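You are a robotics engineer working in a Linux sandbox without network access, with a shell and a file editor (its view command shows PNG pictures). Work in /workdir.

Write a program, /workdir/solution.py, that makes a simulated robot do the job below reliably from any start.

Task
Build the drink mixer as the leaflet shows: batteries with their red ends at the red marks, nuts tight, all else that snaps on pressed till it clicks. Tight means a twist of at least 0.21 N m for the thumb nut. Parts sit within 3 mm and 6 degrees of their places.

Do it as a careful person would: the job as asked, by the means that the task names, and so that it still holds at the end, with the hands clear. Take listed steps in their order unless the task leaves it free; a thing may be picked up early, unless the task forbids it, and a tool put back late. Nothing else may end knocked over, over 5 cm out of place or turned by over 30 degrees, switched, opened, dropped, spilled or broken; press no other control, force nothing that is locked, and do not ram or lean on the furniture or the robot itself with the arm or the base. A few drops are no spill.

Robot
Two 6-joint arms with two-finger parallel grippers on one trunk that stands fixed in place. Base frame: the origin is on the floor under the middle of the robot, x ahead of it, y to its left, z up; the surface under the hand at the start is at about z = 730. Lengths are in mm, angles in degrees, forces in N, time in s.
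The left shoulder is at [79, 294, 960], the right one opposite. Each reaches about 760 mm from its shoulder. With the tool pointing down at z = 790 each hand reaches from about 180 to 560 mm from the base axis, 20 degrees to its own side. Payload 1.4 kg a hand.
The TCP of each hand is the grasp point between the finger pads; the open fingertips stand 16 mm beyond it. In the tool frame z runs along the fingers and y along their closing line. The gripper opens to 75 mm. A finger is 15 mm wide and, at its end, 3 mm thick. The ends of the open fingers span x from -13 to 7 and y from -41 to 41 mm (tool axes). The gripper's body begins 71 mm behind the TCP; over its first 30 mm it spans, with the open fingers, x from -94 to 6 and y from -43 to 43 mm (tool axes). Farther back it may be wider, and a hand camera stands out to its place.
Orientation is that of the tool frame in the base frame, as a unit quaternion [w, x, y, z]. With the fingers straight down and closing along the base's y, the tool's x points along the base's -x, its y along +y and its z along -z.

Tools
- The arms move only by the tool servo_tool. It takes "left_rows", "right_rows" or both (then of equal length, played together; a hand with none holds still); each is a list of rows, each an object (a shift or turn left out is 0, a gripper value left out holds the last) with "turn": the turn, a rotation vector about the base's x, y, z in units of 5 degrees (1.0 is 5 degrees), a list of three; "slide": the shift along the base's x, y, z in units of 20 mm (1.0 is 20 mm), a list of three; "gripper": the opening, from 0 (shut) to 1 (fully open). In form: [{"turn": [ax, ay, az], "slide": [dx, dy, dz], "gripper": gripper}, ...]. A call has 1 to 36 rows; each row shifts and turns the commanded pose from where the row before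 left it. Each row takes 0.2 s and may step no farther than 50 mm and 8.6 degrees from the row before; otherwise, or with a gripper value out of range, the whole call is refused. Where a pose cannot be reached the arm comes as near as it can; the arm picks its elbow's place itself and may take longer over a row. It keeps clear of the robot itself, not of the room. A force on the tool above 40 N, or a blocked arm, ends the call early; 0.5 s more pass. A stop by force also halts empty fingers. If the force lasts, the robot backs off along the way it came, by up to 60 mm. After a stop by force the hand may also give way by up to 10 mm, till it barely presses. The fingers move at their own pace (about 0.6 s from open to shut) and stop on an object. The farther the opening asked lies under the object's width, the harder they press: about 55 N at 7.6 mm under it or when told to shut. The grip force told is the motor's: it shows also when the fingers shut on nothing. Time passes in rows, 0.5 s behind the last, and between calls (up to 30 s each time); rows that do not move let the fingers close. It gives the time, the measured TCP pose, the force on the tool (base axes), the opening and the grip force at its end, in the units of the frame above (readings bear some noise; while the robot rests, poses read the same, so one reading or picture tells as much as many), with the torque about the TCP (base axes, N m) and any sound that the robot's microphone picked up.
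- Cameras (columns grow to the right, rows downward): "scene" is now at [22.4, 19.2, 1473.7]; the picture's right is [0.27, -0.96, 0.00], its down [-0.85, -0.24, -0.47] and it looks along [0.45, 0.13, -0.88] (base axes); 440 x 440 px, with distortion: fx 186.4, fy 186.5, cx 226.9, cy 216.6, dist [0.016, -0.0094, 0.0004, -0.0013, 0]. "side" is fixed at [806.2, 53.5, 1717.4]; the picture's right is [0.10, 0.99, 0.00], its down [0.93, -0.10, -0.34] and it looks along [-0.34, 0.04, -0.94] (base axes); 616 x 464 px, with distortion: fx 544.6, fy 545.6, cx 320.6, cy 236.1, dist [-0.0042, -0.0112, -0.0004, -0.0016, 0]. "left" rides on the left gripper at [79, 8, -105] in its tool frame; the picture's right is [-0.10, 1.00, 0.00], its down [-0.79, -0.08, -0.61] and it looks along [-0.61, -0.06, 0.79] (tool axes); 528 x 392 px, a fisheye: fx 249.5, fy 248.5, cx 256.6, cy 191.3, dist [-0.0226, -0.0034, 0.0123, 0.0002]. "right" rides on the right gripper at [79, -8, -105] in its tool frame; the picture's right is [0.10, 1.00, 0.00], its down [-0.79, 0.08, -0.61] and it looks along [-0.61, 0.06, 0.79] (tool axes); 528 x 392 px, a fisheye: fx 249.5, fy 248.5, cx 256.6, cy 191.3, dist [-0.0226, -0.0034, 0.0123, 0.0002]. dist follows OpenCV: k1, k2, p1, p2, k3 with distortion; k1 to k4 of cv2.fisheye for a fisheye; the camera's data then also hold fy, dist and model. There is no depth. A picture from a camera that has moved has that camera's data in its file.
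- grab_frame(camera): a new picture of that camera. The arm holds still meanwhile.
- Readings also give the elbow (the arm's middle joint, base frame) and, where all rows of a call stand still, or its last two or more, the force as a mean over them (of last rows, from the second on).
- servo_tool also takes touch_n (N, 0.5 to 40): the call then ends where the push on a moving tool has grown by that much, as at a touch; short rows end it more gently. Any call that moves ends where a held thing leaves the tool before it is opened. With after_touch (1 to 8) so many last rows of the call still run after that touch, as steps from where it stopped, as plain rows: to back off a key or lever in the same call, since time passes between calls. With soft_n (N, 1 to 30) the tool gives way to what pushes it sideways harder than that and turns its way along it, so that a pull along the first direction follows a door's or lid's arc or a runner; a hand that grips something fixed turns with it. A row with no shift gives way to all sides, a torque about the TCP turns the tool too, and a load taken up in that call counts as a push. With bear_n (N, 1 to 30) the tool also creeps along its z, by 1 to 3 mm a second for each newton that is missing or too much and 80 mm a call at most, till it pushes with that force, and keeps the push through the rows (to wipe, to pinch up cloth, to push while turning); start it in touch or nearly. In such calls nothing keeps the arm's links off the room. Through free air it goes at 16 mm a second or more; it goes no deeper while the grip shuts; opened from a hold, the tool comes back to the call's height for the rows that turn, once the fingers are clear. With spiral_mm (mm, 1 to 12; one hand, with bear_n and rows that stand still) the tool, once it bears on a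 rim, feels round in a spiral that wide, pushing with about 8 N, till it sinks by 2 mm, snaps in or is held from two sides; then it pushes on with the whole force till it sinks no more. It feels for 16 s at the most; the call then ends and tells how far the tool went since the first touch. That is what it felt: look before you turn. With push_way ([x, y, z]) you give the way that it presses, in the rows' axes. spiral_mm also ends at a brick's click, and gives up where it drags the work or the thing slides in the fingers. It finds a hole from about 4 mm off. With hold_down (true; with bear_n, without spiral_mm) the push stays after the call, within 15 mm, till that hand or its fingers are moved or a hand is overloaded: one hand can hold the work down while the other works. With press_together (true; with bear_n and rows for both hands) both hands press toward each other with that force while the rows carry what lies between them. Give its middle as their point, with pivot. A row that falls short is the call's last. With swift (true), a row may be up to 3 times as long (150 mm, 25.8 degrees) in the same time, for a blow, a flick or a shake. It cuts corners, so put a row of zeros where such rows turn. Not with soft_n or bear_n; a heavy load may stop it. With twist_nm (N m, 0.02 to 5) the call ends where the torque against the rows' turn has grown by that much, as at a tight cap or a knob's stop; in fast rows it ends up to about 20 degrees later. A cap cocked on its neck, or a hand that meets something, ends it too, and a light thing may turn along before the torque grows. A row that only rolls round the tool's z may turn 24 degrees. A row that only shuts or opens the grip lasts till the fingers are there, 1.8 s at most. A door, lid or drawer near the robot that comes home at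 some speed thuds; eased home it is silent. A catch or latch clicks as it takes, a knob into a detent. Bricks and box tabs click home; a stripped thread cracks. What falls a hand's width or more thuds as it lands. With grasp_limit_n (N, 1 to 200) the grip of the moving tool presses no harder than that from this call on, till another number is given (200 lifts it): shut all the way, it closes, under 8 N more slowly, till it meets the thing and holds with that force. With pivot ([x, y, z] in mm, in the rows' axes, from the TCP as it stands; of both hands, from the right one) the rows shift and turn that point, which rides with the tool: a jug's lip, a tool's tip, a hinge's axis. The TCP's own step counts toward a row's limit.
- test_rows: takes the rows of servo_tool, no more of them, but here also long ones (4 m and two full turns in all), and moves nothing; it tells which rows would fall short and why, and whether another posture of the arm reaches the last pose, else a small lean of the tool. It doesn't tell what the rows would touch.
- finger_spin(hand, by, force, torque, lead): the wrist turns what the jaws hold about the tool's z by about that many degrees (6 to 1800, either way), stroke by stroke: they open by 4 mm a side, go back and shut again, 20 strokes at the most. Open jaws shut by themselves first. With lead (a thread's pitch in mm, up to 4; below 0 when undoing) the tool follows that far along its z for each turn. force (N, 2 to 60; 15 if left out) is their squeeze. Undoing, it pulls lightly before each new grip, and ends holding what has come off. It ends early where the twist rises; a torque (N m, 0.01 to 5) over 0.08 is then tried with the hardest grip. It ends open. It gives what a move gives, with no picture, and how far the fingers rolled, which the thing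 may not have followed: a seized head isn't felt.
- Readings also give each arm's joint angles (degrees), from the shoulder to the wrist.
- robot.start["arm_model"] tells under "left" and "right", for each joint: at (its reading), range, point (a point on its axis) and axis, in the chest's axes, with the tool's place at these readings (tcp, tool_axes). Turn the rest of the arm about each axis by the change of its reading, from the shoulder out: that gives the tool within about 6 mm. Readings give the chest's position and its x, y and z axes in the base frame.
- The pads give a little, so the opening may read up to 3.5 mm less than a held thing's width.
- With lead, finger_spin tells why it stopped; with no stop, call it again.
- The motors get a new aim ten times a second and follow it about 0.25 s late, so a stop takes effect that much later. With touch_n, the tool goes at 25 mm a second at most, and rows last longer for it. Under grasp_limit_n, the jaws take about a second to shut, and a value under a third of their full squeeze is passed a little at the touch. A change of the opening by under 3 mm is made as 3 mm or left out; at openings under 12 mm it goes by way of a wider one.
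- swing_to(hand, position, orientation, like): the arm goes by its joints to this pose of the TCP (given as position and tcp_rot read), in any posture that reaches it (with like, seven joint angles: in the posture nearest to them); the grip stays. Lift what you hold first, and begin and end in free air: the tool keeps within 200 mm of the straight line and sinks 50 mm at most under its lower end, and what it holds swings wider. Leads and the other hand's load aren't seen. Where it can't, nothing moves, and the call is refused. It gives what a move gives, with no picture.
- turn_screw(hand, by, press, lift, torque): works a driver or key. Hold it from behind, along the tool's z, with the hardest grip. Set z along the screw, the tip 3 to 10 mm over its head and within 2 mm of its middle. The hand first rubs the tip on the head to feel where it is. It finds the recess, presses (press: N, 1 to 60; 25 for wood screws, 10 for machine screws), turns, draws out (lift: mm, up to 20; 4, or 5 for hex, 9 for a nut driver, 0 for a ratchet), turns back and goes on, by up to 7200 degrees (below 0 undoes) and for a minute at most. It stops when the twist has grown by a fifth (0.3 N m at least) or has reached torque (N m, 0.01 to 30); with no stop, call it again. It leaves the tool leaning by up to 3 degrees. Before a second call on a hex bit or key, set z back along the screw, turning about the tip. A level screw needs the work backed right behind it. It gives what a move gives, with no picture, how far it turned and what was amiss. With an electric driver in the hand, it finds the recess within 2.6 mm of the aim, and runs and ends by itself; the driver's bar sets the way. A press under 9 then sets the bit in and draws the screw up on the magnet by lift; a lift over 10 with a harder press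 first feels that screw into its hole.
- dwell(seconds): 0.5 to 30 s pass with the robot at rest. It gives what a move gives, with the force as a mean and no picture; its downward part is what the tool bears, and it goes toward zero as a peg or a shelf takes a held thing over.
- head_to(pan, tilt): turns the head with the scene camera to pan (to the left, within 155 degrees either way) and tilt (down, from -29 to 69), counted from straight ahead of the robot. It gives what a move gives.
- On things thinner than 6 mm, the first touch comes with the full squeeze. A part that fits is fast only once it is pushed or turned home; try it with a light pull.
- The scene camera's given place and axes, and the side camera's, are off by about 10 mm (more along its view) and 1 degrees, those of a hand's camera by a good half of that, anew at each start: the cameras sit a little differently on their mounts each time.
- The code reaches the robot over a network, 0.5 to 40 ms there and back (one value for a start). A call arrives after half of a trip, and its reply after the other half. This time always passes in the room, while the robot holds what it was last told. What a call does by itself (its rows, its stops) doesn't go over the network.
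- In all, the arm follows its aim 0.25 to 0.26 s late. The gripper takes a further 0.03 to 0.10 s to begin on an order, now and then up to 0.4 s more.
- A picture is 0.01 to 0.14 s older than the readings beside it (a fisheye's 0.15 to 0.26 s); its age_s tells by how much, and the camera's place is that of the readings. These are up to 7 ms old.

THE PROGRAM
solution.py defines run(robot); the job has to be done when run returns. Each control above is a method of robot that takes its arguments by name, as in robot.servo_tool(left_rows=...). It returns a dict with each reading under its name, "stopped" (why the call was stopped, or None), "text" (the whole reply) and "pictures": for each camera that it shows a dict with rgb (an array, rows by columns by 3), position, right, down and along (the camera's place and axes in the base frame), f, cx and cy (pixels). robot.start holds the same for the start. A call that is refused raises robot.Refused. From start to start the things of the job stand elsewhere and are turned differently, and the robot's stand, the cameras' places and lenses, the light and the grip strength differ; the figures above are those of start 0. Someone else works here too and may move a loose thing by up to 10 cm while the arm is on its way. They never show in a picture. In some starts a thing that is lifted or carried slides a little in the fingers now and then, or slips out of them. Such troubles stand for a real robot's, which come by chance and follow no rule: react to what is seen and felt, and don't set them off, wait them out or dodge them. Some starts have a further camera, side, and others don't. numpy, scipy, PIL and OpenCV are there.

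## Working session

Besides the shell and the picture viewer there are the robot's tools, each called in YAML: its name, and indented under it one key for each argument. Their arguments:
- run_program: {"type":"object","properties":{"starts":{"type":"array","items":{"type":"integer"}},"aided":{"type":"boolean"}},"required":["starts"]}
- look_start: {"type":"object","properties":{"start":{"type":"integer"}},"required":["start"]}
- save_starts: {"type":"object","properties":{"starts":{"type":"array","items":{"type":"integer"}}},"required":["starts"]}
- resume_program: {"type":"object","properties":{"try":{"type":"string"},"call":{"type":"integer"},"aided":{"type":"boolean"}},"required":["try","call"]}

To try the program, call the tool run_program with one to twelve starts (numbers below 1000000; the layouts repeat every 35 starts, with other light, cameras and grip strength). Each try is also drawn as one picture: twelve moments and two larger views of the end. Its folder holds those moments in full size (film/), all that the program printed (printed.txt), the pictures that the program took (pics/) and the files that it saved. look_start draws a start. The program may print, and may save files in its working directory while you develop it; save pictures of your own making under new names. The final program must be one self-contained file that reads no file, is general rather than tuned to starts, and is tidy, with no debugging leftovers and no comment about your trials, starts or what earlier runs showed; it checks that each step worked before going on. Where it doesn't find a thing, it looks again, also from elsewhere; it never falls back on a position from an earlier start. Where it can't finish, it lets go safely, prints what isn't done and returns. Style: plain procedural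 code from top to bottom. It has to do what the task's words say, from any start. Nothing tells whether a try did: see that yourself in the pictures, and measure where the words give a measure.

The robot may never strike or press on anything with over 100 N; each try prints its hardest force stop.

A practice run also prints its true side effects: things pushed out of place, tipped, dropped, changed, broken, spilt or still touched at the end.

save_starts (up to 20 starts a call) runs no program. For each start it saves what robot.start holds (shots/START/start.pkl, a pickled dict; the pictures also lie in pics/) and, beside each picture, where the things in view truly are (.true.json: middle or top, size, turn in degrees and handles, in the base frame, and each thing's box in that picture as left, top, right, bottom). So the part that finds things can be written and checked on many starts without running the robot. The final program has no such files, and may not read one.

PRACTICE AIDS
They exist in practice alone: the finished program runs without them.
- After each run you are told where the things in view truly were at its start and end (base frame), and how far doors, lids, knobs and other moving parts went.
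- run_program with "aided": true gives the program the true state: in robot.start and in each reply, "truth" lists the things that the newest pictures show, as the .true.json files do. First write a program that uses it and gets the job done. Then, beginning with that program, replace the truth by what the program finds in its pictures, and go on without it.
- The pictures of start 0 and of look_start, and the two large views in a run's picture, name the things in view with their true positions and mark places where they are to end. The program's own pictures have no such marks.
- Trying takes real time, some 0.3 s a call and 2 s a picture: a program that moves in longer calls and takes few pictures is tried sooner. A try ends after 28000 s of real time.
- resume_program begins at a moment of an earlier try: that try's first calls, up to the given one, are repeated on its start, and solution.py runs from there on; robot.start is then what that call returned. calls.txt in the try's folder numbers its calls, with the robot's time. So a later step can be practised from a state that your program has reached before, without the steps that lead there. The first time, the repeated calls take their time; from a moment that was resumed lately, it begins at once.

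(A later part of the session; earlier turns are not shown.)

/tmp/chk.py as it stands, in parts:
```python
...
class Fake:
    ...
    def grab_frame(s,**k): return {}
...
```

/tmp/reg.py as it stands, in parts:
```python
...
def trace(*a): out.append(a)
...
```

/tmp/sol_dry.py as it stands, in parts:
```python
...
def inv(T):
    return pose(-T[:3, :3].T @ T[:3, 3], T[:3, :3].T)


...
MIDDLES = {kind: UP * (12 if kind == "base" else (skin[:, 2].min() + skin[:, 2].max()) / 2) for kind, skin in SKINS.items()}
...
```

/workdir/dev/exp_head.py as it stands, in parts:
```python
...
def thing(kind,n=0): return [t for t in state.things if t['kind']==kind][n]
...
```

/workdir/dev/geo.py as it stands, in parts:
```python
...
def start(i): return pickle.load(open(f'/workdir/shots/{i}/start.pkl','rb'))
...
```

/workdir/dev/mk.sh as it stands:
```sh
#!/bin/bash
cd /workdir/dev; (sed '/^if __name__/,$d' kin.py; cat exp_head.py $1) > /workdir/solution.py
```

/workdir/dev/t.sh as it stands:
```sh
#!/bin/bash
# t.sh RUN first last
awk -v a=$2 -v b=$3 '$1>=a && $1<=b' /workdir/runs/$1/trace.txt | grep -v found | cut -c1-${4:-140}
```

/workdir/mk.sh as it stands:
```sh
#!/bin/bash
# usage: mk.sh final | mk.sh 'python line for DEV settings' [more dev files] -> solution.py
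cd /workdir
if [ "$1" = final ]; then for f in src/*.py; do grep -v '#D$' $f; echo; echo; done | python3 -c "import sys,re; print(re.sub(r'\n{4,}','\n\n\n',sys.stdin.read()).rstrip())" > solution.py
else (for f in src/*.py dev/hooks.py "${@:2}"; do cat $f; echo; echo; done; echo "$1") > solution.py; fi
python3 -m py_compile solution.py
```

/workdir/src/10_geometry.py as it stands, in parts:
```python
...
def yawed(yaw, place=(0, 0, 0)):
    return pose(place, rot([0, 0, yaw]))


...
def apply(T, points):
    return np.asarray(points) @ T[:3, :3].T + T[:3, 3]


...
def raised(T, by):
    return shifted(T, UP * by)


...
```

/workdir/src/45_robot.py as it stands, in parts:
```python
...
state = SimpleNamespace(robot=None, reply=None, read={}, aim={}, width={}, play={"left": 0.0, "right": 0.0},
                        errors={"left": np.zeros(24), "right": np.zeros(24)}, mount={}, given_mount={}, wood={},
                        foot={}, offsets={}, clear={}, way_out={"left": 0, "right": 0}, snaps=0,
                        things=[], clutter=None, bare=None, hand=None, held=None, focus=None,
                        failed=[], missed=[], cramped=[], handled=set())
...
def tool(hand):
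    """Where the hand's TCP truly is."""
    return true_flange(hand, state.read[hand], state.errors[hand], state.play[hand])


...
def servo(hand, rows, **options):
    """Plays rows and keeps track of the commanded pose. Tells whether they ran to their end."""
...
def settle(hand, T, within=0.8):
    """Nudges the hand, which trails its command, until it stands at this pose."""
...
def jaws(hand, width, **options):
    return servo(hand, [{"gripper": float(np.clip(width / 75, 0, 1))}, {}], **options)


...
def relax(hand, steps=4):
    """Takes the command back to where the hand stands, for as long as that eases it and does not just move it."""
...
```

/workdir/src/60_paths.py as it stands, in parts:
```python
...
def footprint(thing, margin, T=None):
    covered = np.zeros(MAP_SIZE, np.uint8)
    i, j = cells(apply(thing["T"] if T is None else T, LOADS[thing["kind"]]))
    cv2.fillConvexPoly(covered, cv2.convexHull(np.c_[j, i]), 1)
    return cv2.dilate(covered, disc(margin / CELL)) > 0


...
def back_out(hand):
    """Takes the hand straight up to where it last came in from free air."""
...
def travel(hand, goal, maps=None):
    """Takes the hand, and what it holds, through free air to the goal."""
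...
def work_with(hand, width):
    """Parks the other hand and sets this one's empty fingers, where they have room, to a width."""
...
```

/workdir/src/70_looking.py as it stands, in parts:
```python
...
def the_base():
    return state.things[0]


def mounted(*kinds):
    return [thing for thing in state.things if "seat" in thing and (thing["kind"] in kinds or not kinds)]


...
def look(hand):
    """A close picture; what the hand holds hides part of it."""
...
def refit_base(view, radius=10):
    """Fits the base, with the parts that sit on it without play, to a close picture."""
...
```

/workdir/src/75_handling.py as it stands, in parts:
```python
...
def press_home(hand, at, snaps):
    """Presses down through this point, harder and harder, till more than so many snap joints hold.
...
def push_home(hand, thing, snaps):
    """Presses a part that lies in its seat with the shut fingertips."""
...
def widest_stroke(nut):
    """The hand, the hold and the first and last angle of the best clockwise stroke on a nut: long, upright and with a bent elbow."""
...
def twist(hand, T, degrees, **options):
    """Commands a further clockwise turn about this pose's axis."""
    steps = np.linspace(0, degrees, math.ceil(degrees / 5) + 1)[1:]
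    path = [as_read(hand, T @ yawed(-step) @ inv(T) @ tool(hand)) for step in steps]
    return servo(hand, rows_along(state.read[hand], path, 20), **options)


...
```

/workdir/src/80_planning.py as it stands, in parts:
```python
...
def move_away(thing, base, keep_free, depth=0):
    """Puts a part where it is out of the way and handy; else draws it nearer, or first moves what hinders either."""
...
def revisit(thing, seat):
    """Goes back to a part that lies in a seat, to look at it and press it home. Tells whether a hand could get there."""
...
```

```bash
cd /workdir && grep -v found runs/052_start320/trace.txt | cut -c1-140 | tail -n +27; grep -A4 "^191[0-3] " runs/052_start320/servo.txt | cut -c1-170 | head -9
```

```text
1913   down 1.1 [-0.4  0.6  1.1] [0.1 0.2 0.1] F[2.7 1.7 6.5]
1914   press 9 [405.8 -93.  922.1] [0.4, 0.9, 9.2]
1915   press 13 [405.6 -93.3 921.3] [0.8, 0.6, 11.2]
1916   press 17 [405.7 -93.4 920.5] [-1.4, -0.5, 14.6]
1917    ! heard: snap
1917   press 21 [405.4 -93.1 919.1] [-0.6, 1.0, 19.0]
1921   base [-0.  -0.3  0.3] [-0.1  0.  -0. ] m 0.56
1921   SITS cap [ 0.1  0.3 -0.1] [ 0. -0. -0.] m 0.49 c 0.78
1921 CK 42s cpu 6s
1926   base [-0.5  0.5  0.1] [ 0.  -0.2  0.2] m 0.50
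1926   SITS cap [-0.1  0.2 -0.1] [-0.3 -0.2 -0. ] m 0.49 c 0.79
1937   press 9 [411.2 -88.7 949.3] [-0.5, -0.2, 8.8]
1938   press 13 [411.3 -88.3 948.7] [-0.2, -1.2, 11.6]
1939   press 17 [411.4 -88.2 947.6] [-1.4, -0.4, 15.0]
1940   press 21 [411.  -87.9 947.3] [1.2, 0.4, 21.8]
1941   press 25 [410.8 -87.5 946.4] [-0.5, -1.4, 23.5]
1942   press 29 [409.9 -87.8 943.3] [-0.5, 0.5, 26.9]
1945   base [-0.1  0.   0.2] [ 0. -0. -0.] m 0.50
1945   SITS cap [-0.2  0.3 -0.1] [-0.2  0.   0. ] m 0.50 c 0.79
1951   base [ 1.5  0.2 -2.5] [0.1 0.5 0. ] m 0.58
1951   SITS cover [-0.5 -0.   0.3] [ 0.3 -0.8  0.3] m 0.56 0.56 c 0.97
1965   press 9 [448.3  42.7 802.8] [-1.4, 1.6, 9.1]
1966   press 13 [447.9  42.6 801.9] [-0.8, -0.2, 14.2]
1967   press 17 [448.   42.7 800.8] [1.6, 0.0, 17.5]
1968   press 21 [447.8  42.8 800.1] [2.6, -1.9, 22.6]
1969   press 25 [447.7  42.8 799.1] [-1.7, 0.6, 25.3]
1970   press 29 [446.5  43.8 797. ] [1.4, -0.7, 29.1]
1973   base [-1.   0.3  0.3] [ 0.1  0.2 -0.1] m 0.59
1973   SITS cover [-0.4 -0.2  0.6] [ 0.2 -0.2  0.1] m 0.56 0.56 c 0.97
1980   base [ 0.5  0.7 -0.3] [-0.4 -0.4  0.4] m 0.51
1980   SITS knob [-0.2  0.1 -0.1] [0.1 0.  0. ] m 0.48 0.48 c 0.97
1994   press 9 [381.1  -3.9 786.4] [-0.9, 1.0, 8.3]
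1995   press 13 [380.6  -4.5 785.6] [1.3, -1.4, 11.2]
1996   press 17 [379.8  -4.5 784.2] [-0.4, -1.6, 14.8]
1997   press 21 [379.4  -4.3 783.3] [0.5, -0.4, 18.4]
1998   press 25 [377.7  -2.6 781. ] [-0.3, -0.7, 23.7]
1999   press 29 [376.7  -2.6 779.9] [0.9, -0.7, 26.5]
2002   base [-1.5 -3.2  0.4] [-0.2  0.  -0.3] m 0.45
2002   SITS knob [-0.8 -0.3  0. ] [-0.1  0.   0. ] m 0.30 0.48 c 0.94
2008 END 120s cpu 14s
1910 r 2 [-0.3 -0.1 -2.5] [-0.1  0.1  0. ] -> [412.2 -93.3 923.6] [30.4 30.1  0.  78.3 60.2 90.1  0.7] [-1.3  0.2  0.2] 47.5 2559.2
1911 r 2 [ 0.1  0.  -2.5] [-0.  -0.1 -0. ] -> [412.1 -92.8 923.6] [30.5 30.1  0.  78.3 60.1 90.2  0.7] [ 0.1 -0.4  0.5] 47.5 2560.1
1912 r 2 [ 0.1 -0.2 -2.5] [-0.1 -0.  -0. ] -> [412.6 -92.9 922.5] [30.4 30.1  0.  78.6 59.7 90.2  0.7] [1.3 0.4 4.4] 47.5 2561.0
1913 r 2 [-0.2 -0.1 -2.5] [-0.  0.  0.] -> [412.4 -92.4 922.4] [30.5 30.   0.  78.7 59.6 90.2  0.7] [2.7 1.7 6.5] 47.5 2561.9
1914 r 4 [ -9.2  -4.3 -14.1] [-1.7  3.5  0.1] -> [411.8 -92.5 921.5] [30.5 30.1  0.  78.8 59.6 90.2  0.7] [0.4 0.9 9.2] 47.5 2563.2
1915 r 4 [ -5.6  -3.1 -11. ] [-1.  2. -0.] -> [411.7 -93.  920.7] [30.5 30.1  0.  79.  59.5 90.1  0.6] [ 0.8  0.6 11.2] 47.5 2564.5
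1916 r 4 [ -5.6  -3.7 -10.7] [-1.   1.8  0.1] -> [411.7 -93.  919.9] [30.5 30.2  0.  79.  59.5 90.1  0.6] [-1.4 -0.5 14.6] 47.5 2565.8
1917 r 4 [ -5.2  -3.  -10.4] [-1.1  1.9 -0. ] -> [411.4 -92.8 918.5] [30.5 30.4  0.  79.  59.4 90.1  0.6] [-0.6  1.  19. ] 47.5 2567.2
```

```bash
cd /workdir && ls v | head -40 | tr '\n' ' '; echo; ls dev | tr '\n' ' '; echo; grep -l -i "whisk" runs/0[012]*/printed.txt 2>/dev/null | head -20 | tr '\n' ' '; grep -h -i "press" runs/0[012]*_start*[0-9]/trace.txt runs/0[012]*_start*[0-9]/printed.txt 2>/dev/null | cut -c1-100 | head -50
```

```text
a.png all.txt b.png c.png found0.pkl found13.pkl found2.pkl found28.pkl o1.txt o2.txt 
all.sh armv.py b1.py b2.py bf.py bk.py bk2.py bt.py bundle.py cm.py dims.py dry.py dry2.py dry3.py dry4.py e1.py e10.py e2.py e3.py e4.py e5.py e6.py e7.py e8.py e9.py ed.py el.py exp_head.py f1.py geo.py hooks.py js.py kin.py lay.py layouts.py lb.py lib.py lk.py ly.py m1.py mk.sh p1.py pk.py poses2.pkl sc.py sfm.py sl.py stock.py sv.py t.py t.sh t1.py t2.py t3.py t4.py t5.py t6.py t7.py t8.py t9.py things2.pkl tops.py ts.py v6c.pkl vw.py w2.py why.py x1.py x2.py x_pop.py 
```

```bash
cd /workdir && cat > dev/x_pop.py <<'E'
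def nut_yaws(hand):
    tr=state.robot.grab_frame(camera=hand).get('truth'); tr=tr['things'] if isinstance(tr,dict) else tr
    return [(t['yaw'],t['centre'][2]) for t in tr if 'nut' in t['name']]
def build():
    for nut in mounted('nut'):
        hand, grip, first, last = widest_stroke(nut)
        work_with(hand, 37); travel(hand, raised(nut["T"] @ yawed(first) @ grip["G"], 20)); refit_base(look(hand)); T=nut['T']
        trace('before',nut_yaws(hand))
        settle(hand, T @ yawed(first) @ grip["G"], 1.0); jaws(hand,0)
        for k in range(12):
            twist(hand,T,3); servo(hand,[{},{}]); tq=state.reply[hand+'_torque'][2]; trace(' tq',tq,nut_yaws(hand))
            if tq>0.5: break
        relax(hand); trace('relaxed',nut_yaws(hand)); jaws(hand,37); trace('open',nut_yaws(hand)); back_out(hand)
    m=mounted('motor')[0]; del m['seat']; move_away(m,the_base()['T'],footprint(the_base(),30))
    w=mounted('whisk')[0]; revisit(w,w['seat']); push_home(state.hand,w,state.snaps); back_out(state.hand)
E
./mk.sh "DEV.most=4; DEV.resume='/workdir/runs/045_start320/ck/1871.pkl'" dev/x_pop.py
```

```text
(no output)
```

resume_program:
  try: "045_start320"
  call: 1871
  aided: true

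```text
start 320: the program ran to its end; ended at 2638 s after 120 calls; force stops 0; side effects: none; picture: runs/053_start320/film.png
truly, at the start (base frame, mm): mixer base middle [595.0, 35.0, 815.0], turned -96.0 degrees; drip dish middle [760.0, 266.0, 736.0], turned -73.0 degrees; steel beaker middle [657.0, 223.0, 775.0], turned -90.0 degrees; motor bridge middle [488.0, -157.0, 736.0], turned -11.0 degrees; post sleeve middle [525.0, -297.0, 795.0], turned -90.0 degrees; buffer ring middle [695.0, -226.0, 734.0], turned 27.0 degrees; post sleeve middle [575.0, -297.0, 795.0], turned -90.0 degrees; buffer ring middle [429.0, -10.0, 734.0], turned -103.0 degrees; whisk middle [519.0, -230.0, 786.0], turned -65.0 degrees; mixer battery middle [386.0, -23.0, 737.0], turned -93.0 degrees; mixer battery middle [391.0, 189.0, 737.0], turned 100.0 degrees; mixer battery middle [462.0, 55.0, 737.0], turned 57.0 degrees; mixer battery middle [449.0, 148.0, 737.0], turned 30.0 degrees; thumb nut middle [347.0, -191.0, 737.0], turned -168.0 degrees; thumb nut middle [580.0, -238.0, 737.0], turned 87.0 degrees; battery cover middle [545.0, 301.0, 740.0], turned -98.0 degrees
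truly, at the end (base frame, mm): mixer base middle [429.0, -45.0, 815.0], turned -107.0 degrees; drip dish middle [414.0, -94.0, 760.0], turned -115.0 degrees; steel beaker middle [415.0, -94.0, 804.0], turned 74.0 degrees; motor bridge middle [415.0, -93.0, 874.0], turned 73.0 degrees; post sleeve middle [430.0, -41.0, 811.0], turned 27.0 degrees; post sleeve middle [399.0, -144.0, 811.0], turned -17.0 degrees; buffer ring middle [400.0, -145.0, 884.0], turned -18.0 degrees; whisk middle [415.0, -93.0, 836.0], turned 8.0 degrees; thumb nut middle [430.0, -41.0, 896.0], turned 165.0 degrees; thumb nut middle [399.0, -144.0, 896.0], turned 15.0 degrees; battery cover middle [454.0, 37.0, 778.0], turned -107.0 degrees; speed knob middle [389.0, -6.0, 763.0], turned 170.0 degrees; motor middle [270.0, 33.0, 751.0], turned -44.0 degrees; motor hood middle [406.0, -352.0, 750.0], turned -9.0 degrees; stone pod middle [280.0, 420.0, 738.0], turned -90.0 degrees; carbon pod middle [280.0, 510.0, 738.0], turned -90.0 degrees
```

```bash
cd /workdir && grep -v "found\|  fit\|in hand" runs/053_start320/trace.txt | cut -c1-140
```

```text
1874   base [ 0.9  0.6 -0.7] [ 0.3  0.2 -0.1] m 0.57
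1875 before [(169.0, 896.0), (17.0, 896.0)]
1881  tq 0.18 [(169.0, 896.0), (17.0, 896.0)]
1884  tq 0.15 [(169.0, 896.0), (17.0, 896.0)]
1887  tq 0.04 [(169.0, 896.0), (17.0, 896.0)]
1890  tq 0.0 [(169.0, 896.0), (17.0, 896.0)]
1893  tq 0.2 [(169.0, 896.0), (17.0, 896.0)]
1896  tq 0.33 [(169.0, 896.0), (17.0, 896.0)]
1899  tq 0.45 [(169.0, 896.0), (16.0, 896.0)]
1902  tq 0.57 [(169.0, 896.0), (15.0, 896.0)]
1903 relaxed [(169.0, 896.0), (15.0, 896.0)]
1905 open [(169.0, 896.0), (15.0, 896.0)]
1910   base [ 0.1 -2.   0.1] [-0.   0.1 -0.2] m 0.54
1911 before [(169.0, 896.0), (15.0, 896.0)]
1919  tq 0.0 [(169.0, 896.0), (15.0, 896.0)]
1922  tq 0.05 [(169.0, 896.0), (15.0, 896.0)]
1925  tq 0.2 [(169.0, 896.0), (15.0, 896.0)]
1928  tq 0.44 [(168.0, 896.0), (15.0, 896.0)]
1931  tq 0.5 [(167.0, 896.0), (15.0, 896.0)]
1934  tq 0.6 [(165.0, 896.0), (15.0, 896.0)]
1936 relaxed [(165.0, 896.0), (15.0, 896.0)]
1938 open [(165.0, 896.0), (15.0, 896.0)]
1939 MOVE motor [410.5 -93.3] to [265.  35.] ('right', 5) tilt 10 ease 41
1952   shut motor [-0.6 -0.6  0.1] [ 0.4 -0.1 -0.1] w 38.6
1954    ! heard: pop
1972   base [-0.7  2.7 -0.5] [-0.  -0.2  0.2] m 0.53
1972   SITS whisk [0.2 0.5 0.1] [-0.1  0.2  0. ] m 0.51 c 0.21
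1982   press 9 [409.6 -89.8 909.1] [0.6, 0.3, 9.8]
1983   press 13 [409.3 -89.8 908.4] [-1.4, -1.5, 14.0]
1984   press 17 [409.  -89.6 907.8] [0.5, -0.7, 18.0]
1985   press 21 [407.6 -89.9 906.9] [-0.3, -1.2, 21.7]
1986   press 25 [405.6 -90.7 903.8] [-1.1, -0.2, 24.7]
1987   press 29 [405. -91. 900.] [0.2, -1.0, 28.5]
1991 END 104s cpu 10s
```

```bash
cd /workdir
cat > dev/x_pop.py <<'E'
def probing(): return int(state.robot.start['pictures']['left']['rgb'].sum())%3==0
_insert=insert
def insert(hand,seat):
    ok=_insert(hand,seat); kind=state.held['kind']
    if ok and probing() and kind in ('beaker','sleeve','bridge','ring') and not mounted(kind):
        trace('PROBE',kind,press_home(hand,apply(tool(hand)@inv(state.held['G']),MIDDLES[kind]),state.snaps))
    return ok
_finish=finish
def finish(hand,thing,seat,turn,snaps):
    _finish(hand,thing,seat,turn,snaps)
    if probing() and thing['kind']=='dish' and 'seat' in thing:
        n=state.snaps; push_home(hand,thing,n); trace('PROBE dish',state.snaps>n)
E
./mk.sh "DEV.most=7" dev/x_pop.py
```

```text
(no output)
```

run_program:
  starts: [347,348,349,350,352,353,354,355,357]

```text
start 347: the program ran to its end; ended at 2155 s after 1560 calls; force stops 0; side effects: none; picture: runs/054_start347/film.png
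truly, at the start (base frame, mm): mixer base middle [510.0, -64.0, 815.0], turned -101.0 degrees; drip dish middle [554.0, 231.0, 736.0], turned -103.0 degrees; steel beaker middle [549.0, 124.0, 775.0], turned -85.0 degrees; motor bridge middle [253.0, -382.0, 736.0], turned -31.0 degrees; post sleeve middle [425.0, -397.0, 795.0], turned -90.0 degrees; buffer ring middle [261.0, -145.0, 734.0], turned -139.0 degrees; post sleeve middle [475.0, -397.0, 795.0], turned -90.0 degrees; buffer ring middle [323.0, -46.0, 734.0], turned 123.0 degrees; whisk middle [287.0, -197.0, 786.0], turned 55.0 degrees; mixer battery middle [334.0, 85.0, 737.0], turned 17.0 degrees; mixer battery middle [346.0, -103.0, 737.0], turned 10.0 degrees; mixer battery middle [244.0, -64.0, 737.0], turned 166.0 degrees; mixer battery middle [649.0, 224.0, 737.0], turned 26.0 degrees; thumb nut middle [417.0, -288.0, 737.0], turned 27.0 degrees; thumb nut middle [440.0, -340.0, 737.0], turned -71.0 degrees; battery cover middle [440.0, 202.0, 740.0], turned 89.0 degrees
truly, at the end (base frame, mm): mixer base middle [482.0, -57.0, 815.0], turned -86.0 degrees; drip dish middle [486.0, -109.0, 760.0], turned -157.0 degrees; steel beaker middle [485.0, -108.0, 804.0], turned 174.0 degrees; motor bridge middle [485.0, -107.0, 874.0], turned -86.0 degrees; post sleeve middle [490.0, -161.0, 811.0], turned -160.0 degrees; buffer ring middle [481.0, -53.0, 884.0], turned -44.0 degrees; post sleeve middle [482.0, -53.0, 811.0], turned 47.0 degrees; buffer ring middle [489.0, -161.0, 884.0], turned 38.0 degrees; whisk middle [485.0, -108.0, 836.0], turned 58.0 degrees; mixer battery middle [489.0, 29.0, 761.0], turned -86.0 degrees; mixer battery middle [461.0, 27.0, 761.0], turned -86.0 degrees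; mixer battery middle [517.0, 31.0, 761.0], turned -85.0 degrees; mixer battery middle [434.0, 25.0, 761.0], turned -85.0 degrees; thumb nut middle [481.0, -53.0, 896.0], turned -67.0 degrees; thumb nut middle [489.0, -161.0, 896.0], turned -41.0 degrees; battery cover middle [475.0, 28.0, 778.0], turned 94.0 degrees
The mixer is built.

start 348: the program ran to its end; ended at 2503 s after 1797 calls; force stops 0; side effects: none; picture: runs/054_start348/film.png
truly, at the start (base frame, mm): mixer base middle [530.0, 133.0, 815.0], turned -94.0 degrees; drip dish middle [642.0, 389.0, 736.0], turned -9.0 degrees; steel beaker middle [328.0, 271.0, 775.0], turned -94.0 degrees; motor bridge middle [473.0, -57.0, 736.0], turned -5.0 degrees; post sleeve middle [425.0, -197.0, 795.0], turned -90.0 degrees; buffer ring middle [298.0, 51.0, 734.0], turned 119.0 degrees; post sleeve middle [475.0, -197.0, 795.0], turned -90.0 degrees; buffer ring middle [594.0, -49.0, 734.0], turned 83.0 degrees; whisk middle [556.0, -197.0, 786.0], turned 106.0 degrees; mixer battery middle [403.0, 227.0, 737.0], turned -5.0 degrees; mixer battery middle [384.0, 402.0, 737.0], turned -153.0 degrees; mixer battery middle [367.0, 69.0, 737.0], turned -133.0 degrees; mixer battery middle [504.0, 384.0, 737.0], turned 15.0 degrees; thumb nut middle [292.0, -159.0, 737.0], turned -54.0 degrees; thumb nut middle [517.0, -122.0, 737.0], turned -169.0 degrees; battery cover middle [221.0, 395.0, 740.0], turned 100.0 degrees
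truly, at the end (base frame, mm): mixer base middle [529.0, 133.0, 815.0], turned -94.0 degrees; drip dish middle [525.0, 82.0, 760.0], turned 0.0 degrees; steel beaker middle [524.0, 83.0, 804.0], turned -171.0 degrees; motor bridge middle [525.0, 82.0, 874.0], turned -94.0 degrees; post sleeve middle [530.0, 136.0, 811.0], turned -121.0 degrees; buffer ring middle [530.0, 136.0, 884.0], turned 161.0 degrees; post sleeve middle [522.0, 29.0, 811.0], turned -3.0 degrees; buffer ring middle [522.0, 29.0, 884.0], turned 95.0 degrees; whisk middle [525.0, 82.0, 836.0], turned 120.0 degrees; mixer battery middle [578.0, 215.0, 761.0], turned -95.0 degrees; mixer battery middle [494.0, 221.0, 761.0], turned -94.0 degrees; mixer battery middle [522.0, 219.0, 761.0], turned -95.0 degrees; mixer battery middle [550.0, 217.0, 761.0], turned -95.0 degrees; thumb nut middle [530.0, 137.0, 896.0], turned 101.0 degrees; thumb nut middle [522.0, 29.0, 896.0], turned -148.0 degrees; battery cover middle [536.0, 218.0, 778.0], turned -94.0 degrees
The mixer is built.

start 349: the program ran to its end; ended at 2632 s after 1801 calls; force stops 0; side effects: none; picture: runs/054_start349/film.png
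truly, at the start (base frame, mm): mixer base middle [490.0, -72.0, 815.0], turned -90.0 degrees; drip dish middle [546.0, 196.0, 736.0], turned -56.0 degrees; steel beaker middle [555.0, 107.0, 775.0], turned -92.0 degrees; motor bridge middle [527.0, -281.0, 736.0], turned 5.0 degrees; post sleeve middle [425.0, -397.0, 795.0], turned -90.0 degrees; buffer ring middle [362.0, -337.0, 734.0], turned -101.0 degrees; post sleeve middle [475.0, -397.0, 795.0], turned -90.0 degrees; buffer ring middle [333.0, -45.0, 734.0], turned -166.0 degrees; whisk middle [411.0, -265.0, 786.0], turned -122.0 degrees; mixer battery middle [333.0, -203.0, 737.0], turned 88.0 degrees; mixer battery middle [609.0, -67.0, 737.0], turned -120.0 degrees; mixer battery middle [200.0, -13.0, 737.0], turned 126.0 degrees; mixer battery middle [252.0, -94.0, 737.0], turned -12.0 degrees; thumb nut middle [311.0, -384.0, 737.0], turned -148.0 degrees; thumb nut middle [473.0, -352.0, 737.0], turned 154.0 degrees; battery cover middle [273.0, 172.0, 740.0], turned 94.0 degrees
truly, at the end (base frame, mm): mixer base middle [459.0, -69.0, 815.0], turned -76.0 degrees; drip dish middle [470.0, -117.0, 760.0], turned -56.0 degrees; steel beaker middle [470.0, -118.0, 804.0], turned -80.0 degrees; motor bridge middle [471.0, -117.0, 874.0], turned -77.0 degrees; post sleeve middle [483.0, -170.0, 811.0], turned -14.0 degrees; buffer ring middle [458.0, -64.0, 884.0], turned 19.0 degrees; post sleeve middle [459.0, -65.0, 811.0], turned 32.0 degrees; buffer ring middle [483.0, -169.0, 884.0], turned 134.0 degrees; whisk middle [471.0, -117.0, 836.0], turned -80.0 degrees; mixer battery middle [398.0, 5.0, 761.0], turned -76.0 degrees; mixer battery middle [480.0, 25.0, 762.0], turned -76.0 degrees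; mixer battery middle [425.0, 12.0, 761.0], turned -77.0 degrees; mixer battery middle [452.0, 18.0, 761.0], turned -77.0 degrees; thumb nut middle [483.0, -170.0, 896.0], turned -152.0 degrees; thumb nut middle [458.0, -65.0, 896.0], turned -21.0 degrees; battery cover middle [439.0, 15.0, 778.0], turned 103.0 degrees
Trouble: the battery is not where it was
Trouble: the hand is held back
The mixer is built.

start 350: the program ran to its end; ended at 3246 s after 2107 calls; force stops 0; side effects: none; picture: runs/054_start350/film.png
truly, at the start (base frame, mm): mixer base middle [625.0, 100.0, 815.0], turned 92.0 degrees; drip dish middle [648.0, 399.0, 736.0], turned 178.0 degrees; steel beaker middle [649.0, 299.0, 775.0], turned -89.0 degrees; motor bridge middle [746.0, -124.0, 736.0], turned 83.0 degrees; post sleeve middle [525.0, -197.0, 795.0], turned -90.0 degrees; buffer ring middle [423.0, 442.0, 734.0], turned 5.0 degrees; post sleeve middle [575.0, -197.0, 795.0], turned -90.0 degrees; buffer ring middle [518.0, 232.0, 734.0], turned -134.0 degrees; whisk middle [494.0, 23.0, 786.0], turned 77.0 degrees; mixer battery middle [332.0, 343.0, 737.0], turned 65.0 degrees; mixer battery middle [537.0, 368.0, 737.0], turned -14.0 degrees; mixer battery middle [433.0, 182.0, 737.0], turned 76.0 degrees; mixer battery middle [405.0, 291.0, 737.0], turned 164.0 degrees; thumb nut middle [365.0, -61.0, 737.0], turned 114.0 degrees; thumb nut middle [393.0, -122.0, 737.0], turned 105.0 degrees; battery cover middle [530.0, 413.0, 740.0], turned -90.0 degrees
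truly, at the end (base frame, mm): mixer base middle [449.0, -17.0, 815.0], turned 67.0 degrees; drip dish middle [469.0, 29.0, 760.0], turned 157.0 degrees; steel beaker middle [469.0, 29.0, 804.0], turned -49.0 degrees; motor bridge middle [468.0, 29.0, 874.0], turned -113.0 degrees; post sleeve middle [447.0, -21.0, 811.0], turned -20.0 degrees; buffer ring middle [447.0, -20.0, 884.0], turned 164.0 degrees; post sleeve middle [489.0, 79.0, 811.0], turned 49.0 degrees; buffer ring middle [489.0, 79.0, 884.0], turned -77.0 degrees; whisk middle [468.0, 29.0, 836.0], turned -169.0 degrees; mixer battery middle [455.0, -112.0, 761.0], turned 68.0 degrees; mixer battery middle [403.0, -90.0, 761.0], turned 68.0 degrees; mixer battery middle [377.0, -80.0, 761.0], turned 67.0 degrees; thumb nut middle [448.0, -20.0, 896.0], turned 40.0 degrees; thumb nut middle [490.0, 79.0, 896.0], turned 170.0 degrees; battery cover middle [416.0, -96.0, 778.0], turned -112.0 degrees; speed knob middle [485.0, -60.0, 763.0], turned -98.0 degrees
Trouble: no battery is to be seen
Trouble: the battery is not where it was
Trouble: the hand is held back
The mixer is built.

start 352: the program ran to its end; ended at 2744 s after 1971 calls; force stops 0; side effects: none; picture: runs/054_start352/film.png
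truly, at the start (base frame, mm): mixer base middle [496.0, -7.0, 815.0], turned -86.0 degrees; drip dish middle [569.0, 269.0, 736.0], turned 79.0 degrees; steel beaker middle [557.0, 173.0, 775.0], turned -90.0 degrees; motor bridge middle [263.0, -169.0, 736.0], turned -170.0 degrees; post sleeve middle [425.0, -347.0, 795.0], turned -90.0 degrees; buffer ring middle [336.0, 77.0, 734.0], turned 124.0 degrees; post sleeve middle [475.0, -347.0, 795.0], turned -90.0 degrees; buffer ring middle [382.0, -53.0, 734.0], turned 85.0 degrees; whisk middle [394.0, -194.0, 786.0], turned -14.0 degrees; mixer battery middle [247.0, 225.0, 737.0], turned -126.0 degrees; mixer battery middle [214.0, 32.0, 737.0], turned 16.0 degrees; mixer battery middle [271.0, -33.0, 737.0], turned 19.0 degrees; mixer battery middle [297.0, 139.0, 737.0], turned -133.0 degrees; thumb nut middle [309.0, -357.0, 737.0], turned -34.0 degrees; thumb nut middle [558.0, -204.0, 737.0], turned -5.0 degrees; battery cover middle [424.0, 290.0, 740.0], turned -93.0 degrees
truly, at the end (base frame, mm): mixer base middle [495.0, -7.0, 815.0], turned -86.0 degrees; drip dish middle [498.0, -55.0, 760.0], turned 70.0 degrees; steel beaker middle [497.0, -57.0, 804.0], turned -176.0 degrees; motor bridge middle [499.0, -57.0, 874.0], turned -87.0 degrees; post sleeve middle [502.0, -111.0, 811.0], turned -9.0 degrees; buffer ring middle [496.0, -3.0, 884.0], turned -139.0 degrees; post sleeve middle [495.0, -3.0, 811.0], turned 21.0 degrees; buffer ring middle [501.0, -110.0, 884.0], turned 60.0 degrees; whisk middle [498.0, -56.0, 836.0], turned -9.0 degrees; mixer battery middle [532.0, 81.0, 761.0], turned -86.0 degrees; mixer battery middle [448.0, 76.0, 762.0], turned -86.0 degrees; mixer battery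 middle [476.0, 78.0, 761.0], turned -87.0 degrees; mixer battery middle [504.0, 80.0, 761.0], turned -87.0 degrees; thumb nut middle [502.0, -111.0, 896.0], turned -171.0 degrees; thumb nut middle [495.0, -3.0, 896.0], turned -161.0 degrees; battery cover middle [490.0, 79.0, 778.0], turned -86.0 degrees
Trouble: the bridge is not where it was
Trouble: the nut slipped out of the fingers
The mixer is built.

start 353: the program ran to its end; ended at 2841 s after 1907 calls; force stops 0; side effects: none; picture: runs/054_start353/film.png
truly, at the start (base frame, mm): mixer base middle [513.0, -65.0, 815.0], turned 94.0 degrees; drip dish middle [653.0, 219.0, 736.0], turned -21.0 degrees; steel beaker middle [561.0, 140.0, 775.0], turned -80.0 degrees; motor bridge middle [396.0, -259.0, 736.0], turned -180.0 degrees; post sleeve middle [425.0, -397.0, 795.0], turned -90.0 degrees; buffer ring middle [349.0, -100.0, 734.0], turned 13.0 degrees; post sleeve middle [475.0, -397.0, 795.0], turned -90.0 degrees; buffer ring middle [241.0, -142.0, 734.0], turned -98.0 degrees; whisk middle [188.0, -225.0, 786.0], turned -180.0 degrees; mixer battery middle [243.0, 86.0, 737.0], turned -114.0 degrees; mixer battery middle [348.0, 91.0, 737.0], turned -55.0 degrees; mixer battery middle [379.0, -15.0, 737.0], turned 175.0 degrees; mixer battery middle [548.0, 241.0, 737.0], turned 176.0 degrees; thumb nut middle [415.0, -325.0, 737.0], turned -72.0 degrees; thumb nut middle [499.0, -258.0, 737.0], turned 172.0 degrees; battery cover middle [427.0, 192.0, 740.0], turned -79.0 degrees
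truly, at the end (base frame, mm): mixer base middle [458.0, -68.0, 815.0], turned 95.0 degrees; drip dish middle [454.0, -19.0, 760.0], turned -89.0 degrees; steel beaker middle [453.0, -18.0, 804.0], turned -122.0 degrees; motor bridge middle [454.0, -19.0, 874.0], turned -85.0 degrees; post sleeve middle [459.0, -72.0, 811.0], turned -115.0 degrees; buffer ring middle [450.0, 35.0, 884.0], turned 18.0 degrees; post sleeve middle [449.0, 36.0, 811.0], turned 66.0 degrees; buffer ring middle [458.0, -72.0, 884.0], turned 106.0 degrees; whisk middle [454.0, -19.0, 836.0], turned 95.0 degrees; mixer battery middle [424.0, -157.0, 761.0], turned 96.0 degrees; mixer battery middle [507.0, -150.0, 761.0], turned 95.0 degrees; mixer battery middle [480.0, -152.0, 761.0], turned 96.0 degrees; thumb nut middle [449.0, 36.0, 896.0], turned -43.0 degrees; thumb nut middle [458.0, -72.0, 896.0], turned -55.0 degrees; battery cover middle [466.0, -154.0, 778.0], turned 95.0 degrees; speed knob middle [510.0, -89.0, 763.0], turned -61.0 degrees
Trouble: the hand is held back
The mixer is built.

start 354: the program ran to its end; ended at 2752 s after 1840 calls; force stops 0; side effects: none; picture: runs/054_start354/film.png
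truly, at the start (base frame, mm): mixer base middle [590.0, 28.0, 815.0], turned -90.0 degrees; drip dish middle [780.0, 316.0, 736.0], turned 46.0 degrees; steel beaker middle [675.0, 221.0, 775.0], turned -98.0 degrees; motor bridge middle [531.0, -163.0, 736.0], turned 10.0 degrees; post sleeve middle [525.0, -297.0, 795.0], turned -90.0 degrees; buffer ring middle [420.0, -28.0, 734.0], turned -178.0 degrees; post sleeve middle [575.0, -297.0, 795.0], turned -90.0 degrees; buffer ring middle [415.0, -279.0, 734.0], turned 11.0 degrees; whisk middle [347.0, -207.0, 786.0], turned 167.0 degrees; mixer battery middle [381.0, 133.0, 737.0], turned -47.0 degrees; mixer battery middle [382.0, 259.0, 737.0], turned 164.0 degrees; mixer battery middle [468.0, -44.0, 737.0], turned 83.0 degrees; mixer battery middle [476.0, 169.0, 739.0], turned -117.0 degrees; thumb nut middle [306.0, -90.0, 737.0], turned 177.0 degrees; thumb nut middle [631.0, -208.0, 737.0], turned 4.0 degrees; battery cover middle [567.0, 317.0, 740.0], turned 10.0 degrees
truly, at the end (base frame, mm): mixer base middle [430.0, -53.0, 815.0], turned -91.0 degrees; drip dish middle [429.0, -102.0, 760.0], turned 54.0 degrees; steel beaker middle [428.0, -103.0, 804.0], turned -84.0 degrees; motor bridge middle [429.0, -102.0, 874.0], turned -91.0 degrees; post sleeve middle [431.0, -49.0, 811.0], turned -60.0 degrees; buffer ring middle [428.0, -157.0, 884.0], turned -27.0 degrees; post sleeve middle [428.0, -157.0, 811.0], turned -91.0 degrees; buffer ring middle [431.0, -49.0, 884.0], turned -38.0 degrees; whisk middle [430.0, -102.0, 836.0], turned -90.0 degrees; mixer battery middle [418.0, 33.0, 761.0], turned -92.0 degrees; mixer battery middle [390.0, 34.0, 761.0], turned -91.0 degrees; mixer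 battery middle [446.0, 33.0, 761.0], turned -92.0 degrees; thumb nut middle [427.0, -157.0, 896.0], turned -174.0 degrees; thumb nut middle [430.0, -49.0, 896.0], turned -31.0 degrees; battery cover middle [432.0, 33.0, 778.0], turned 88.0 degrees; speed knob middle [381.0, -26.0, 763.0], turned -35.0 degrees
Trouble: the dish slipped out of the fingers
Trouble: the dish is not where it was
The mixer is built.

start 355: the program ran to its end; ended at 3176 s after 2436 calls; force stops 0; side effects: none; picture: runs/054_start355/film.png
truly, at the start (base frame, mm): mixer base middle [595.0, 35.0, 815.0], turned -96.0 degrees; drip dish middle [760.0, 266.0, 736.0], turned -73.0 degrees; steel beaker middle [657.0, 223.0, 775.0], turned -90.0 degrees; motor bridge middle [488.0, -157.0, 736.0], turned -11.0 degrees; post sleeve middle [525.0, -297.0, 795.0], turned -90.0 degrees; buffer ring middle [695.0, -226.0, 734.0], turned 27.0 degrees; post sleeve middle [575.0, -297.0, 795.0], turned -90.0 degrees; buffer ring middle [429.0, -10.0, 734.0], turned -103.0 degrees; whisk middle [519.0, -230.0, 786.0], turned -65.0 degrees; mixer battery middle [386.0, -23.0, 737.0], turned -93.0 degrees; mixer battery middle [391.0, 189.0, 737.0], turned 100.0 degrees; mixer battery middle [462.0, 55.0, 737.0], turned 57.0 degrees; mixer battery middle [449.0, 148.0, 737.0], turned 30.0 degrees; thumb nut middle [347.0, -191.0, 737.0], turned -168.0 degrees; thumb nut middle [580.0, -238.0, 737.0], turned 87.0 degrees; battery cover middle [545.0, 301.0, 740.0], turned -98.0 degrees
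truly, at the end (base frame, mm): mixer base middle [426.0, -44.0, 815.0], turned -107.0 degrees; drip dish middle [413.0, -90.0, 760.0], turned 149.0 degrees; steel beaker middle [412.0, -92.0, 804.0], turned 178.0 degrees; motor bridge middle [412.0, -91.0, 874.0], turned 72.0 degrees; post sleeve middle [428.0, -40.0, 811.0], turned 14.0 degrees; buffer ring middle [428.0, -40.0, 884.0], turned 8.0 degrees; post sleeve middle [396.0, -143.0, 811.0], turned -17.0 degrees; buffer ring middle [395.0, -143.0, 884.0], turned -91.0 degrees; whisk middle [412.0, -91.0, 836.0], turned 7.0 degrees; mixer battery middle [439.0, 43.0, 761.0], turned -107.0 degrees; mixer battery middle [492.0, 26.0, 761.0], turned -107.0 degrees; mixer battery middle [465.0, 34.0, 761.0], turned -108.0 degrees; mixer battery middle [412.0, 51.0, 762.0], turned -108.0 degrees; thumb nut middle [396.0, -143.0, 896.0], turned 18.0 degrees; thumb nut middle [428.0, -40.0, 896.0], turned -115.0 degrees; battery cover middle [452.0, 38.0, 778.0], turned -107.0 degrees
Trouble: the dish does not go in
Trouble: the hand is held back
The mixer is built.

start 357: the program ran to its end; ended at 2508 s after 1778 calls; force stops 0; side effects: none; picture: runs/054_start357/film.png
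truly, at the start (base frame, mm): mixer base middle [485.0, 46.0, 815.0], turned 88.0 degrees; drip dish middle [539.0, 397.0, 736.0], turned -102.0 degrees; steel beaker middle [653.0, 425.0, 775.0], turned 27.0 degrees; motor bridge middle [299.0, -29.0, 736.0], turned -160.0 degrees; post sleeve middle [425.0, -197.0, 795.0], turned -90.0 degrees; buffer ring middle [370.0, 156.0, 734.0], turned -78.0 degrees; post sleeve middle [475.0, -197.0, 795.0], turned -90.0 degrees; buffer ring middle [601.0, 154.0, 734.0], turned 79.0 degrees; whisk middle [472.0, -147.0, 786.0], turned 83.0 degrees; mixer battery middle [517.0, 215.0, 737.0], turned 21.0 degrees; mixer battery middle [351.0, 211.0, 737.0], turned -85.0 degrees; mixer battery middle [557.0, 305.0, 737.0], turned -152.0 degrees; mixer battery middle [285.0, 186.0, 737.0], turned 23.0 degrees; thumb nut middle [284.0, -206.0, 737.0], turned 65.0 degrees; thumb nut middle [414.0, -150.0, 737.0], turned -138.0 degrees; battery cover middle [417.0, 435.0, 740.0], turned 99.0 degrees
truly, at the end (base frame, mm): mixer base middle [429.0, 19.0, 815.0], turned 62.0 degrees; drip dish middle [451.0, 63.0, 760.0], turned -157.0 degrees; steel beaker middle [451.0, 63.0, 804.0], turned -14.0 degrees; motor bridge middle [452.0, 63.0, 874.0], turned -118.0 degrees; post sleeve middle [427.0, 15.0, 811.0], turned -41.0 degrees; buffer ring middle [426.0, 16.0, 884.0], turned -91.0 degrees; post sleeve middle [477.0, 112.0, 811.0], turned -31.0 degrees; buffer ring middle [477.0, 111.0, 884.0], turned 126.0 degrees; whisk middle [452.0, 63.0, 836.0], turned 176.0 degrees; mixer battery middle [376.0, -51.0, 761.0], turned 62.0 degrees; mixer battery middle [352.0, -38.0, 761.0], turned 63.0 degrees; mixer battery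 middle [426.0, -77.0, 761.0], turned 62.0 degrees; mixer battery middle [401.0, -64.0, 761.0], turned 62.0 degrees; thumb nut middle [427.0, 15.0, 896.0], turned 106.0 degrees; thumb nut middle [477.0, 111.0, 896.0], turned -20.0 degrees; battery cover middle [389.0, -57.0, 778.0], turned 62.0 degrees
The mixer is built.
```

```bash
cd /workdir && grep -H "PROBE\|heard: pop" runs/054_start*/trace.txt | sed 's#runs/##; s#/trace.txt##' | head -80
```

```text
054_start349:808 PROBE beaker False
054_start349:926 PROBE sleeve False
054_start349:1045 PROBE bridge False
054_start349:1105 PROBE ring False
054_start350:1057 PROBE beaker False
054_start350:1130 PROBE sleeve False
054_start350:1387 PROBE bridge False
054_start350:1440 PROBE ring False
054_start353:802 PROBE beaker False
054_start353:869 PROBE beaker False
054_start353:938 PROBE sleeve False
054_start353:1143 PROBE bridge False
054_start353:1201 PROBE ring False
054_start357:1764    ! heard: pop
```

```bash
cd /workdir && cat dev/x_pop.py && cat mk.sh && grep -H "held back\|does not go in" runs/054_start*/trace.txt | sed 's#runs/##; s#/trace.txt##' | head -40
```

```text
def probing(): return int(state.robot.start['pictures']['left']['rgb'].sum())%3==0
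_insert=insert
def insert(hand,seat):
    ok=_insert(hand,seat); kind=state.held['kind']
    if ok and probing() and kind in ('beaker','sleeve','bridge','ring') and not mounted(kind):
        trace('PROBE',kind,press_home(hand,apply(tool(hand)@inv(state.held['G']),MIDDLES[kind]),state.snaps))
    return ok
_finish=finish
def finish(hand,thing,seat,turn,snaps):
    _finish(hand,thing,seat,turn,snaps)
    if probing() and thing['kind']=='dish' and 'seat' in thing:
        n=state.snaps; push_home(hand,thing,n); trace('PROBE dish',state.snaps>n)
#!/bin/bash
# usage: mk.sh final | mk.sh 'python line for DEV settings' [more dev files] -> solution.py
cd /workdir
if [ "$1" = final ]; then for f in src/*.py; do grep -v '#D$' $f; echo; echo; done | python3 -c "import sys,re; print(re.sub(r'\n{4,}','\n\n\n',sys.stdin.read()).rstrip())" > solution.py
else (for f in src/*.py dev/hooks.py "${@:2}"; do cat $f; echo; echo; done; echo "$1") > solution.py; fi
python3 -m py_compile solution.py
054_start349:688   held back [ 3.5  8.  -4.7] [0.9 0.1 1.3] [0.5, -1.3, -0.8]
054_start349:688 TROUBLE the hand is held back @ fit_next mount finish push_home settle
054_start350:939   held back [  1.8 -13.   -5.8] [-2.4  0.1 -0.9] [0.7, -1.5, 0.0]
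054_start350:939 TROUBLE the hand is held back @ fit_next mount finish push_home settle
054_start353:683   held back [ 2.   5.7 -5.8] [0.3 0.2 0.4] [0.3, -1.2, -0.8]
054_start353:683 TROUBLE the hand is held back @ fit_next mount finish push_home settle
054_start355:1176 TROUBLE the dish does not go in @ fit_next mount
054_start355:1188   held back [-5.2  5.1 -5.6] [1.5 1.9 0.5] [-0.3, 0.0, 1.3]
054_start355:1188 TROUBLE the hand is held back @ free_the_hands set_down settle
```

```bash
cd /workdir && dev/t.sh 054_start355 1130 1260 200 | head -90
```

```text
1135   touch (3.5, -2) 1.8 [5.9 4.6 5.8] [ 0.6 -0.6 -0.1] F[-0.7  1.1  1. ]
1144   touch (-2.3, 4) 3.3 [-3.1  2.1  7.4] [ 0.6 -0.5 -0.3] F[-0.9  0.6  0.9]
1155   touch (2.3, -4) 1.3 [7.1 2.2 5.3] [ 0.6 -0.6 -0. ] F[-1.   3.3  2.7]
1167   touch (2.3, 4) 2.2 [-1.6  5.7  6.3] [ 0.6 -0.3  0. ] F[0.9 0.9 0.7]
1176   touch (-2.3, -4) 2.1 [ 3.  -3.6  6. ] [ 0.3 -0.5  0.2] F[-0.8 -0.1  0.6]
1176 TROUBLE the dish does not go in @ fit_next mount
1180   in hand [ 0.  -0.1  0.4] [-0.4 -0.1 -0. ] m 0.26 0.17 0.30 0.16
1188   held back [-5.2  5.1 -5.6] [1.5 1.9 0.5] [-0.3, 0.0, 1.3]
1188 TROUBLE the hand is held back @ free_the_hands set_down settle
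1193   in hand [ 0.9 -0.  -3.1] [ 0.2 -5.7  0.1] m 0.27 0.36 0.31 0.15
1201   fit dish [1.4 1.2 2.2] [-0.1 -0.  -0. ] m 0.40 c 0.72 v 1 (0.40 0.32)
```

```bash
cd /workdir && ./mk.sh final && wc solution.py && grep -n "trace\|#D\|DEV\|open(\|truth" solution.py | head; python3 -c "import solution; print('ok')"; python3 -m pyflakes solution.py 2>&1 | head; grep -n "#" solution.py | head -40
```

```text
  2255  14517 108645 solution.py
ok
python3.13: No module named pyflakes
15:# ---------------------------------------------------------------- geometry
168:# ---------------------------------------------------------------- shapes
169:# A shape is a list of pieces: upright drums, which may taper and have a bore, and convex blocks.
311:# ---------------------------------------------------------------- calibration
312:# The readings are some degrees off. Each arm's errors are 24 numbers: where its foot stands, its
313:# joints' offsets, their give under the arm's weight, and how the camera sits on the gripper.
455:# ---------------------------------------------------------------- fitting shapes to pictures
544:# ---------------------------------------------------------------- finding the parts
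545:# A paint is a range of log(red / green), log(blue / green) and log(green), all zero for the table.
583:# Points of each part that show a paint, and points beside it that do not, each group with its weight.
771:# ---------------------------------------------------------------- the robot
949:# ---------------------------------------------------------------- the survey
951:# The left hand's poses, high over the table, as x, y, z, heading, tilt and roll; the right hand mirrors them.
1002:# ---------------------------------------------------------------- keeping clear
1003:# The room is a map of heights. Each margin has its own copy, widened and raised by that much.
1239:# ---------------------------------------------------------------- ways to hold and to seat the parts
1349:# ---------------------------------------------------------------- keeping track of the parts
1531:# ---------------------------------------------------------------- handling the parts
1847:# ---------------------------------------------------------------- choosing what to do
```

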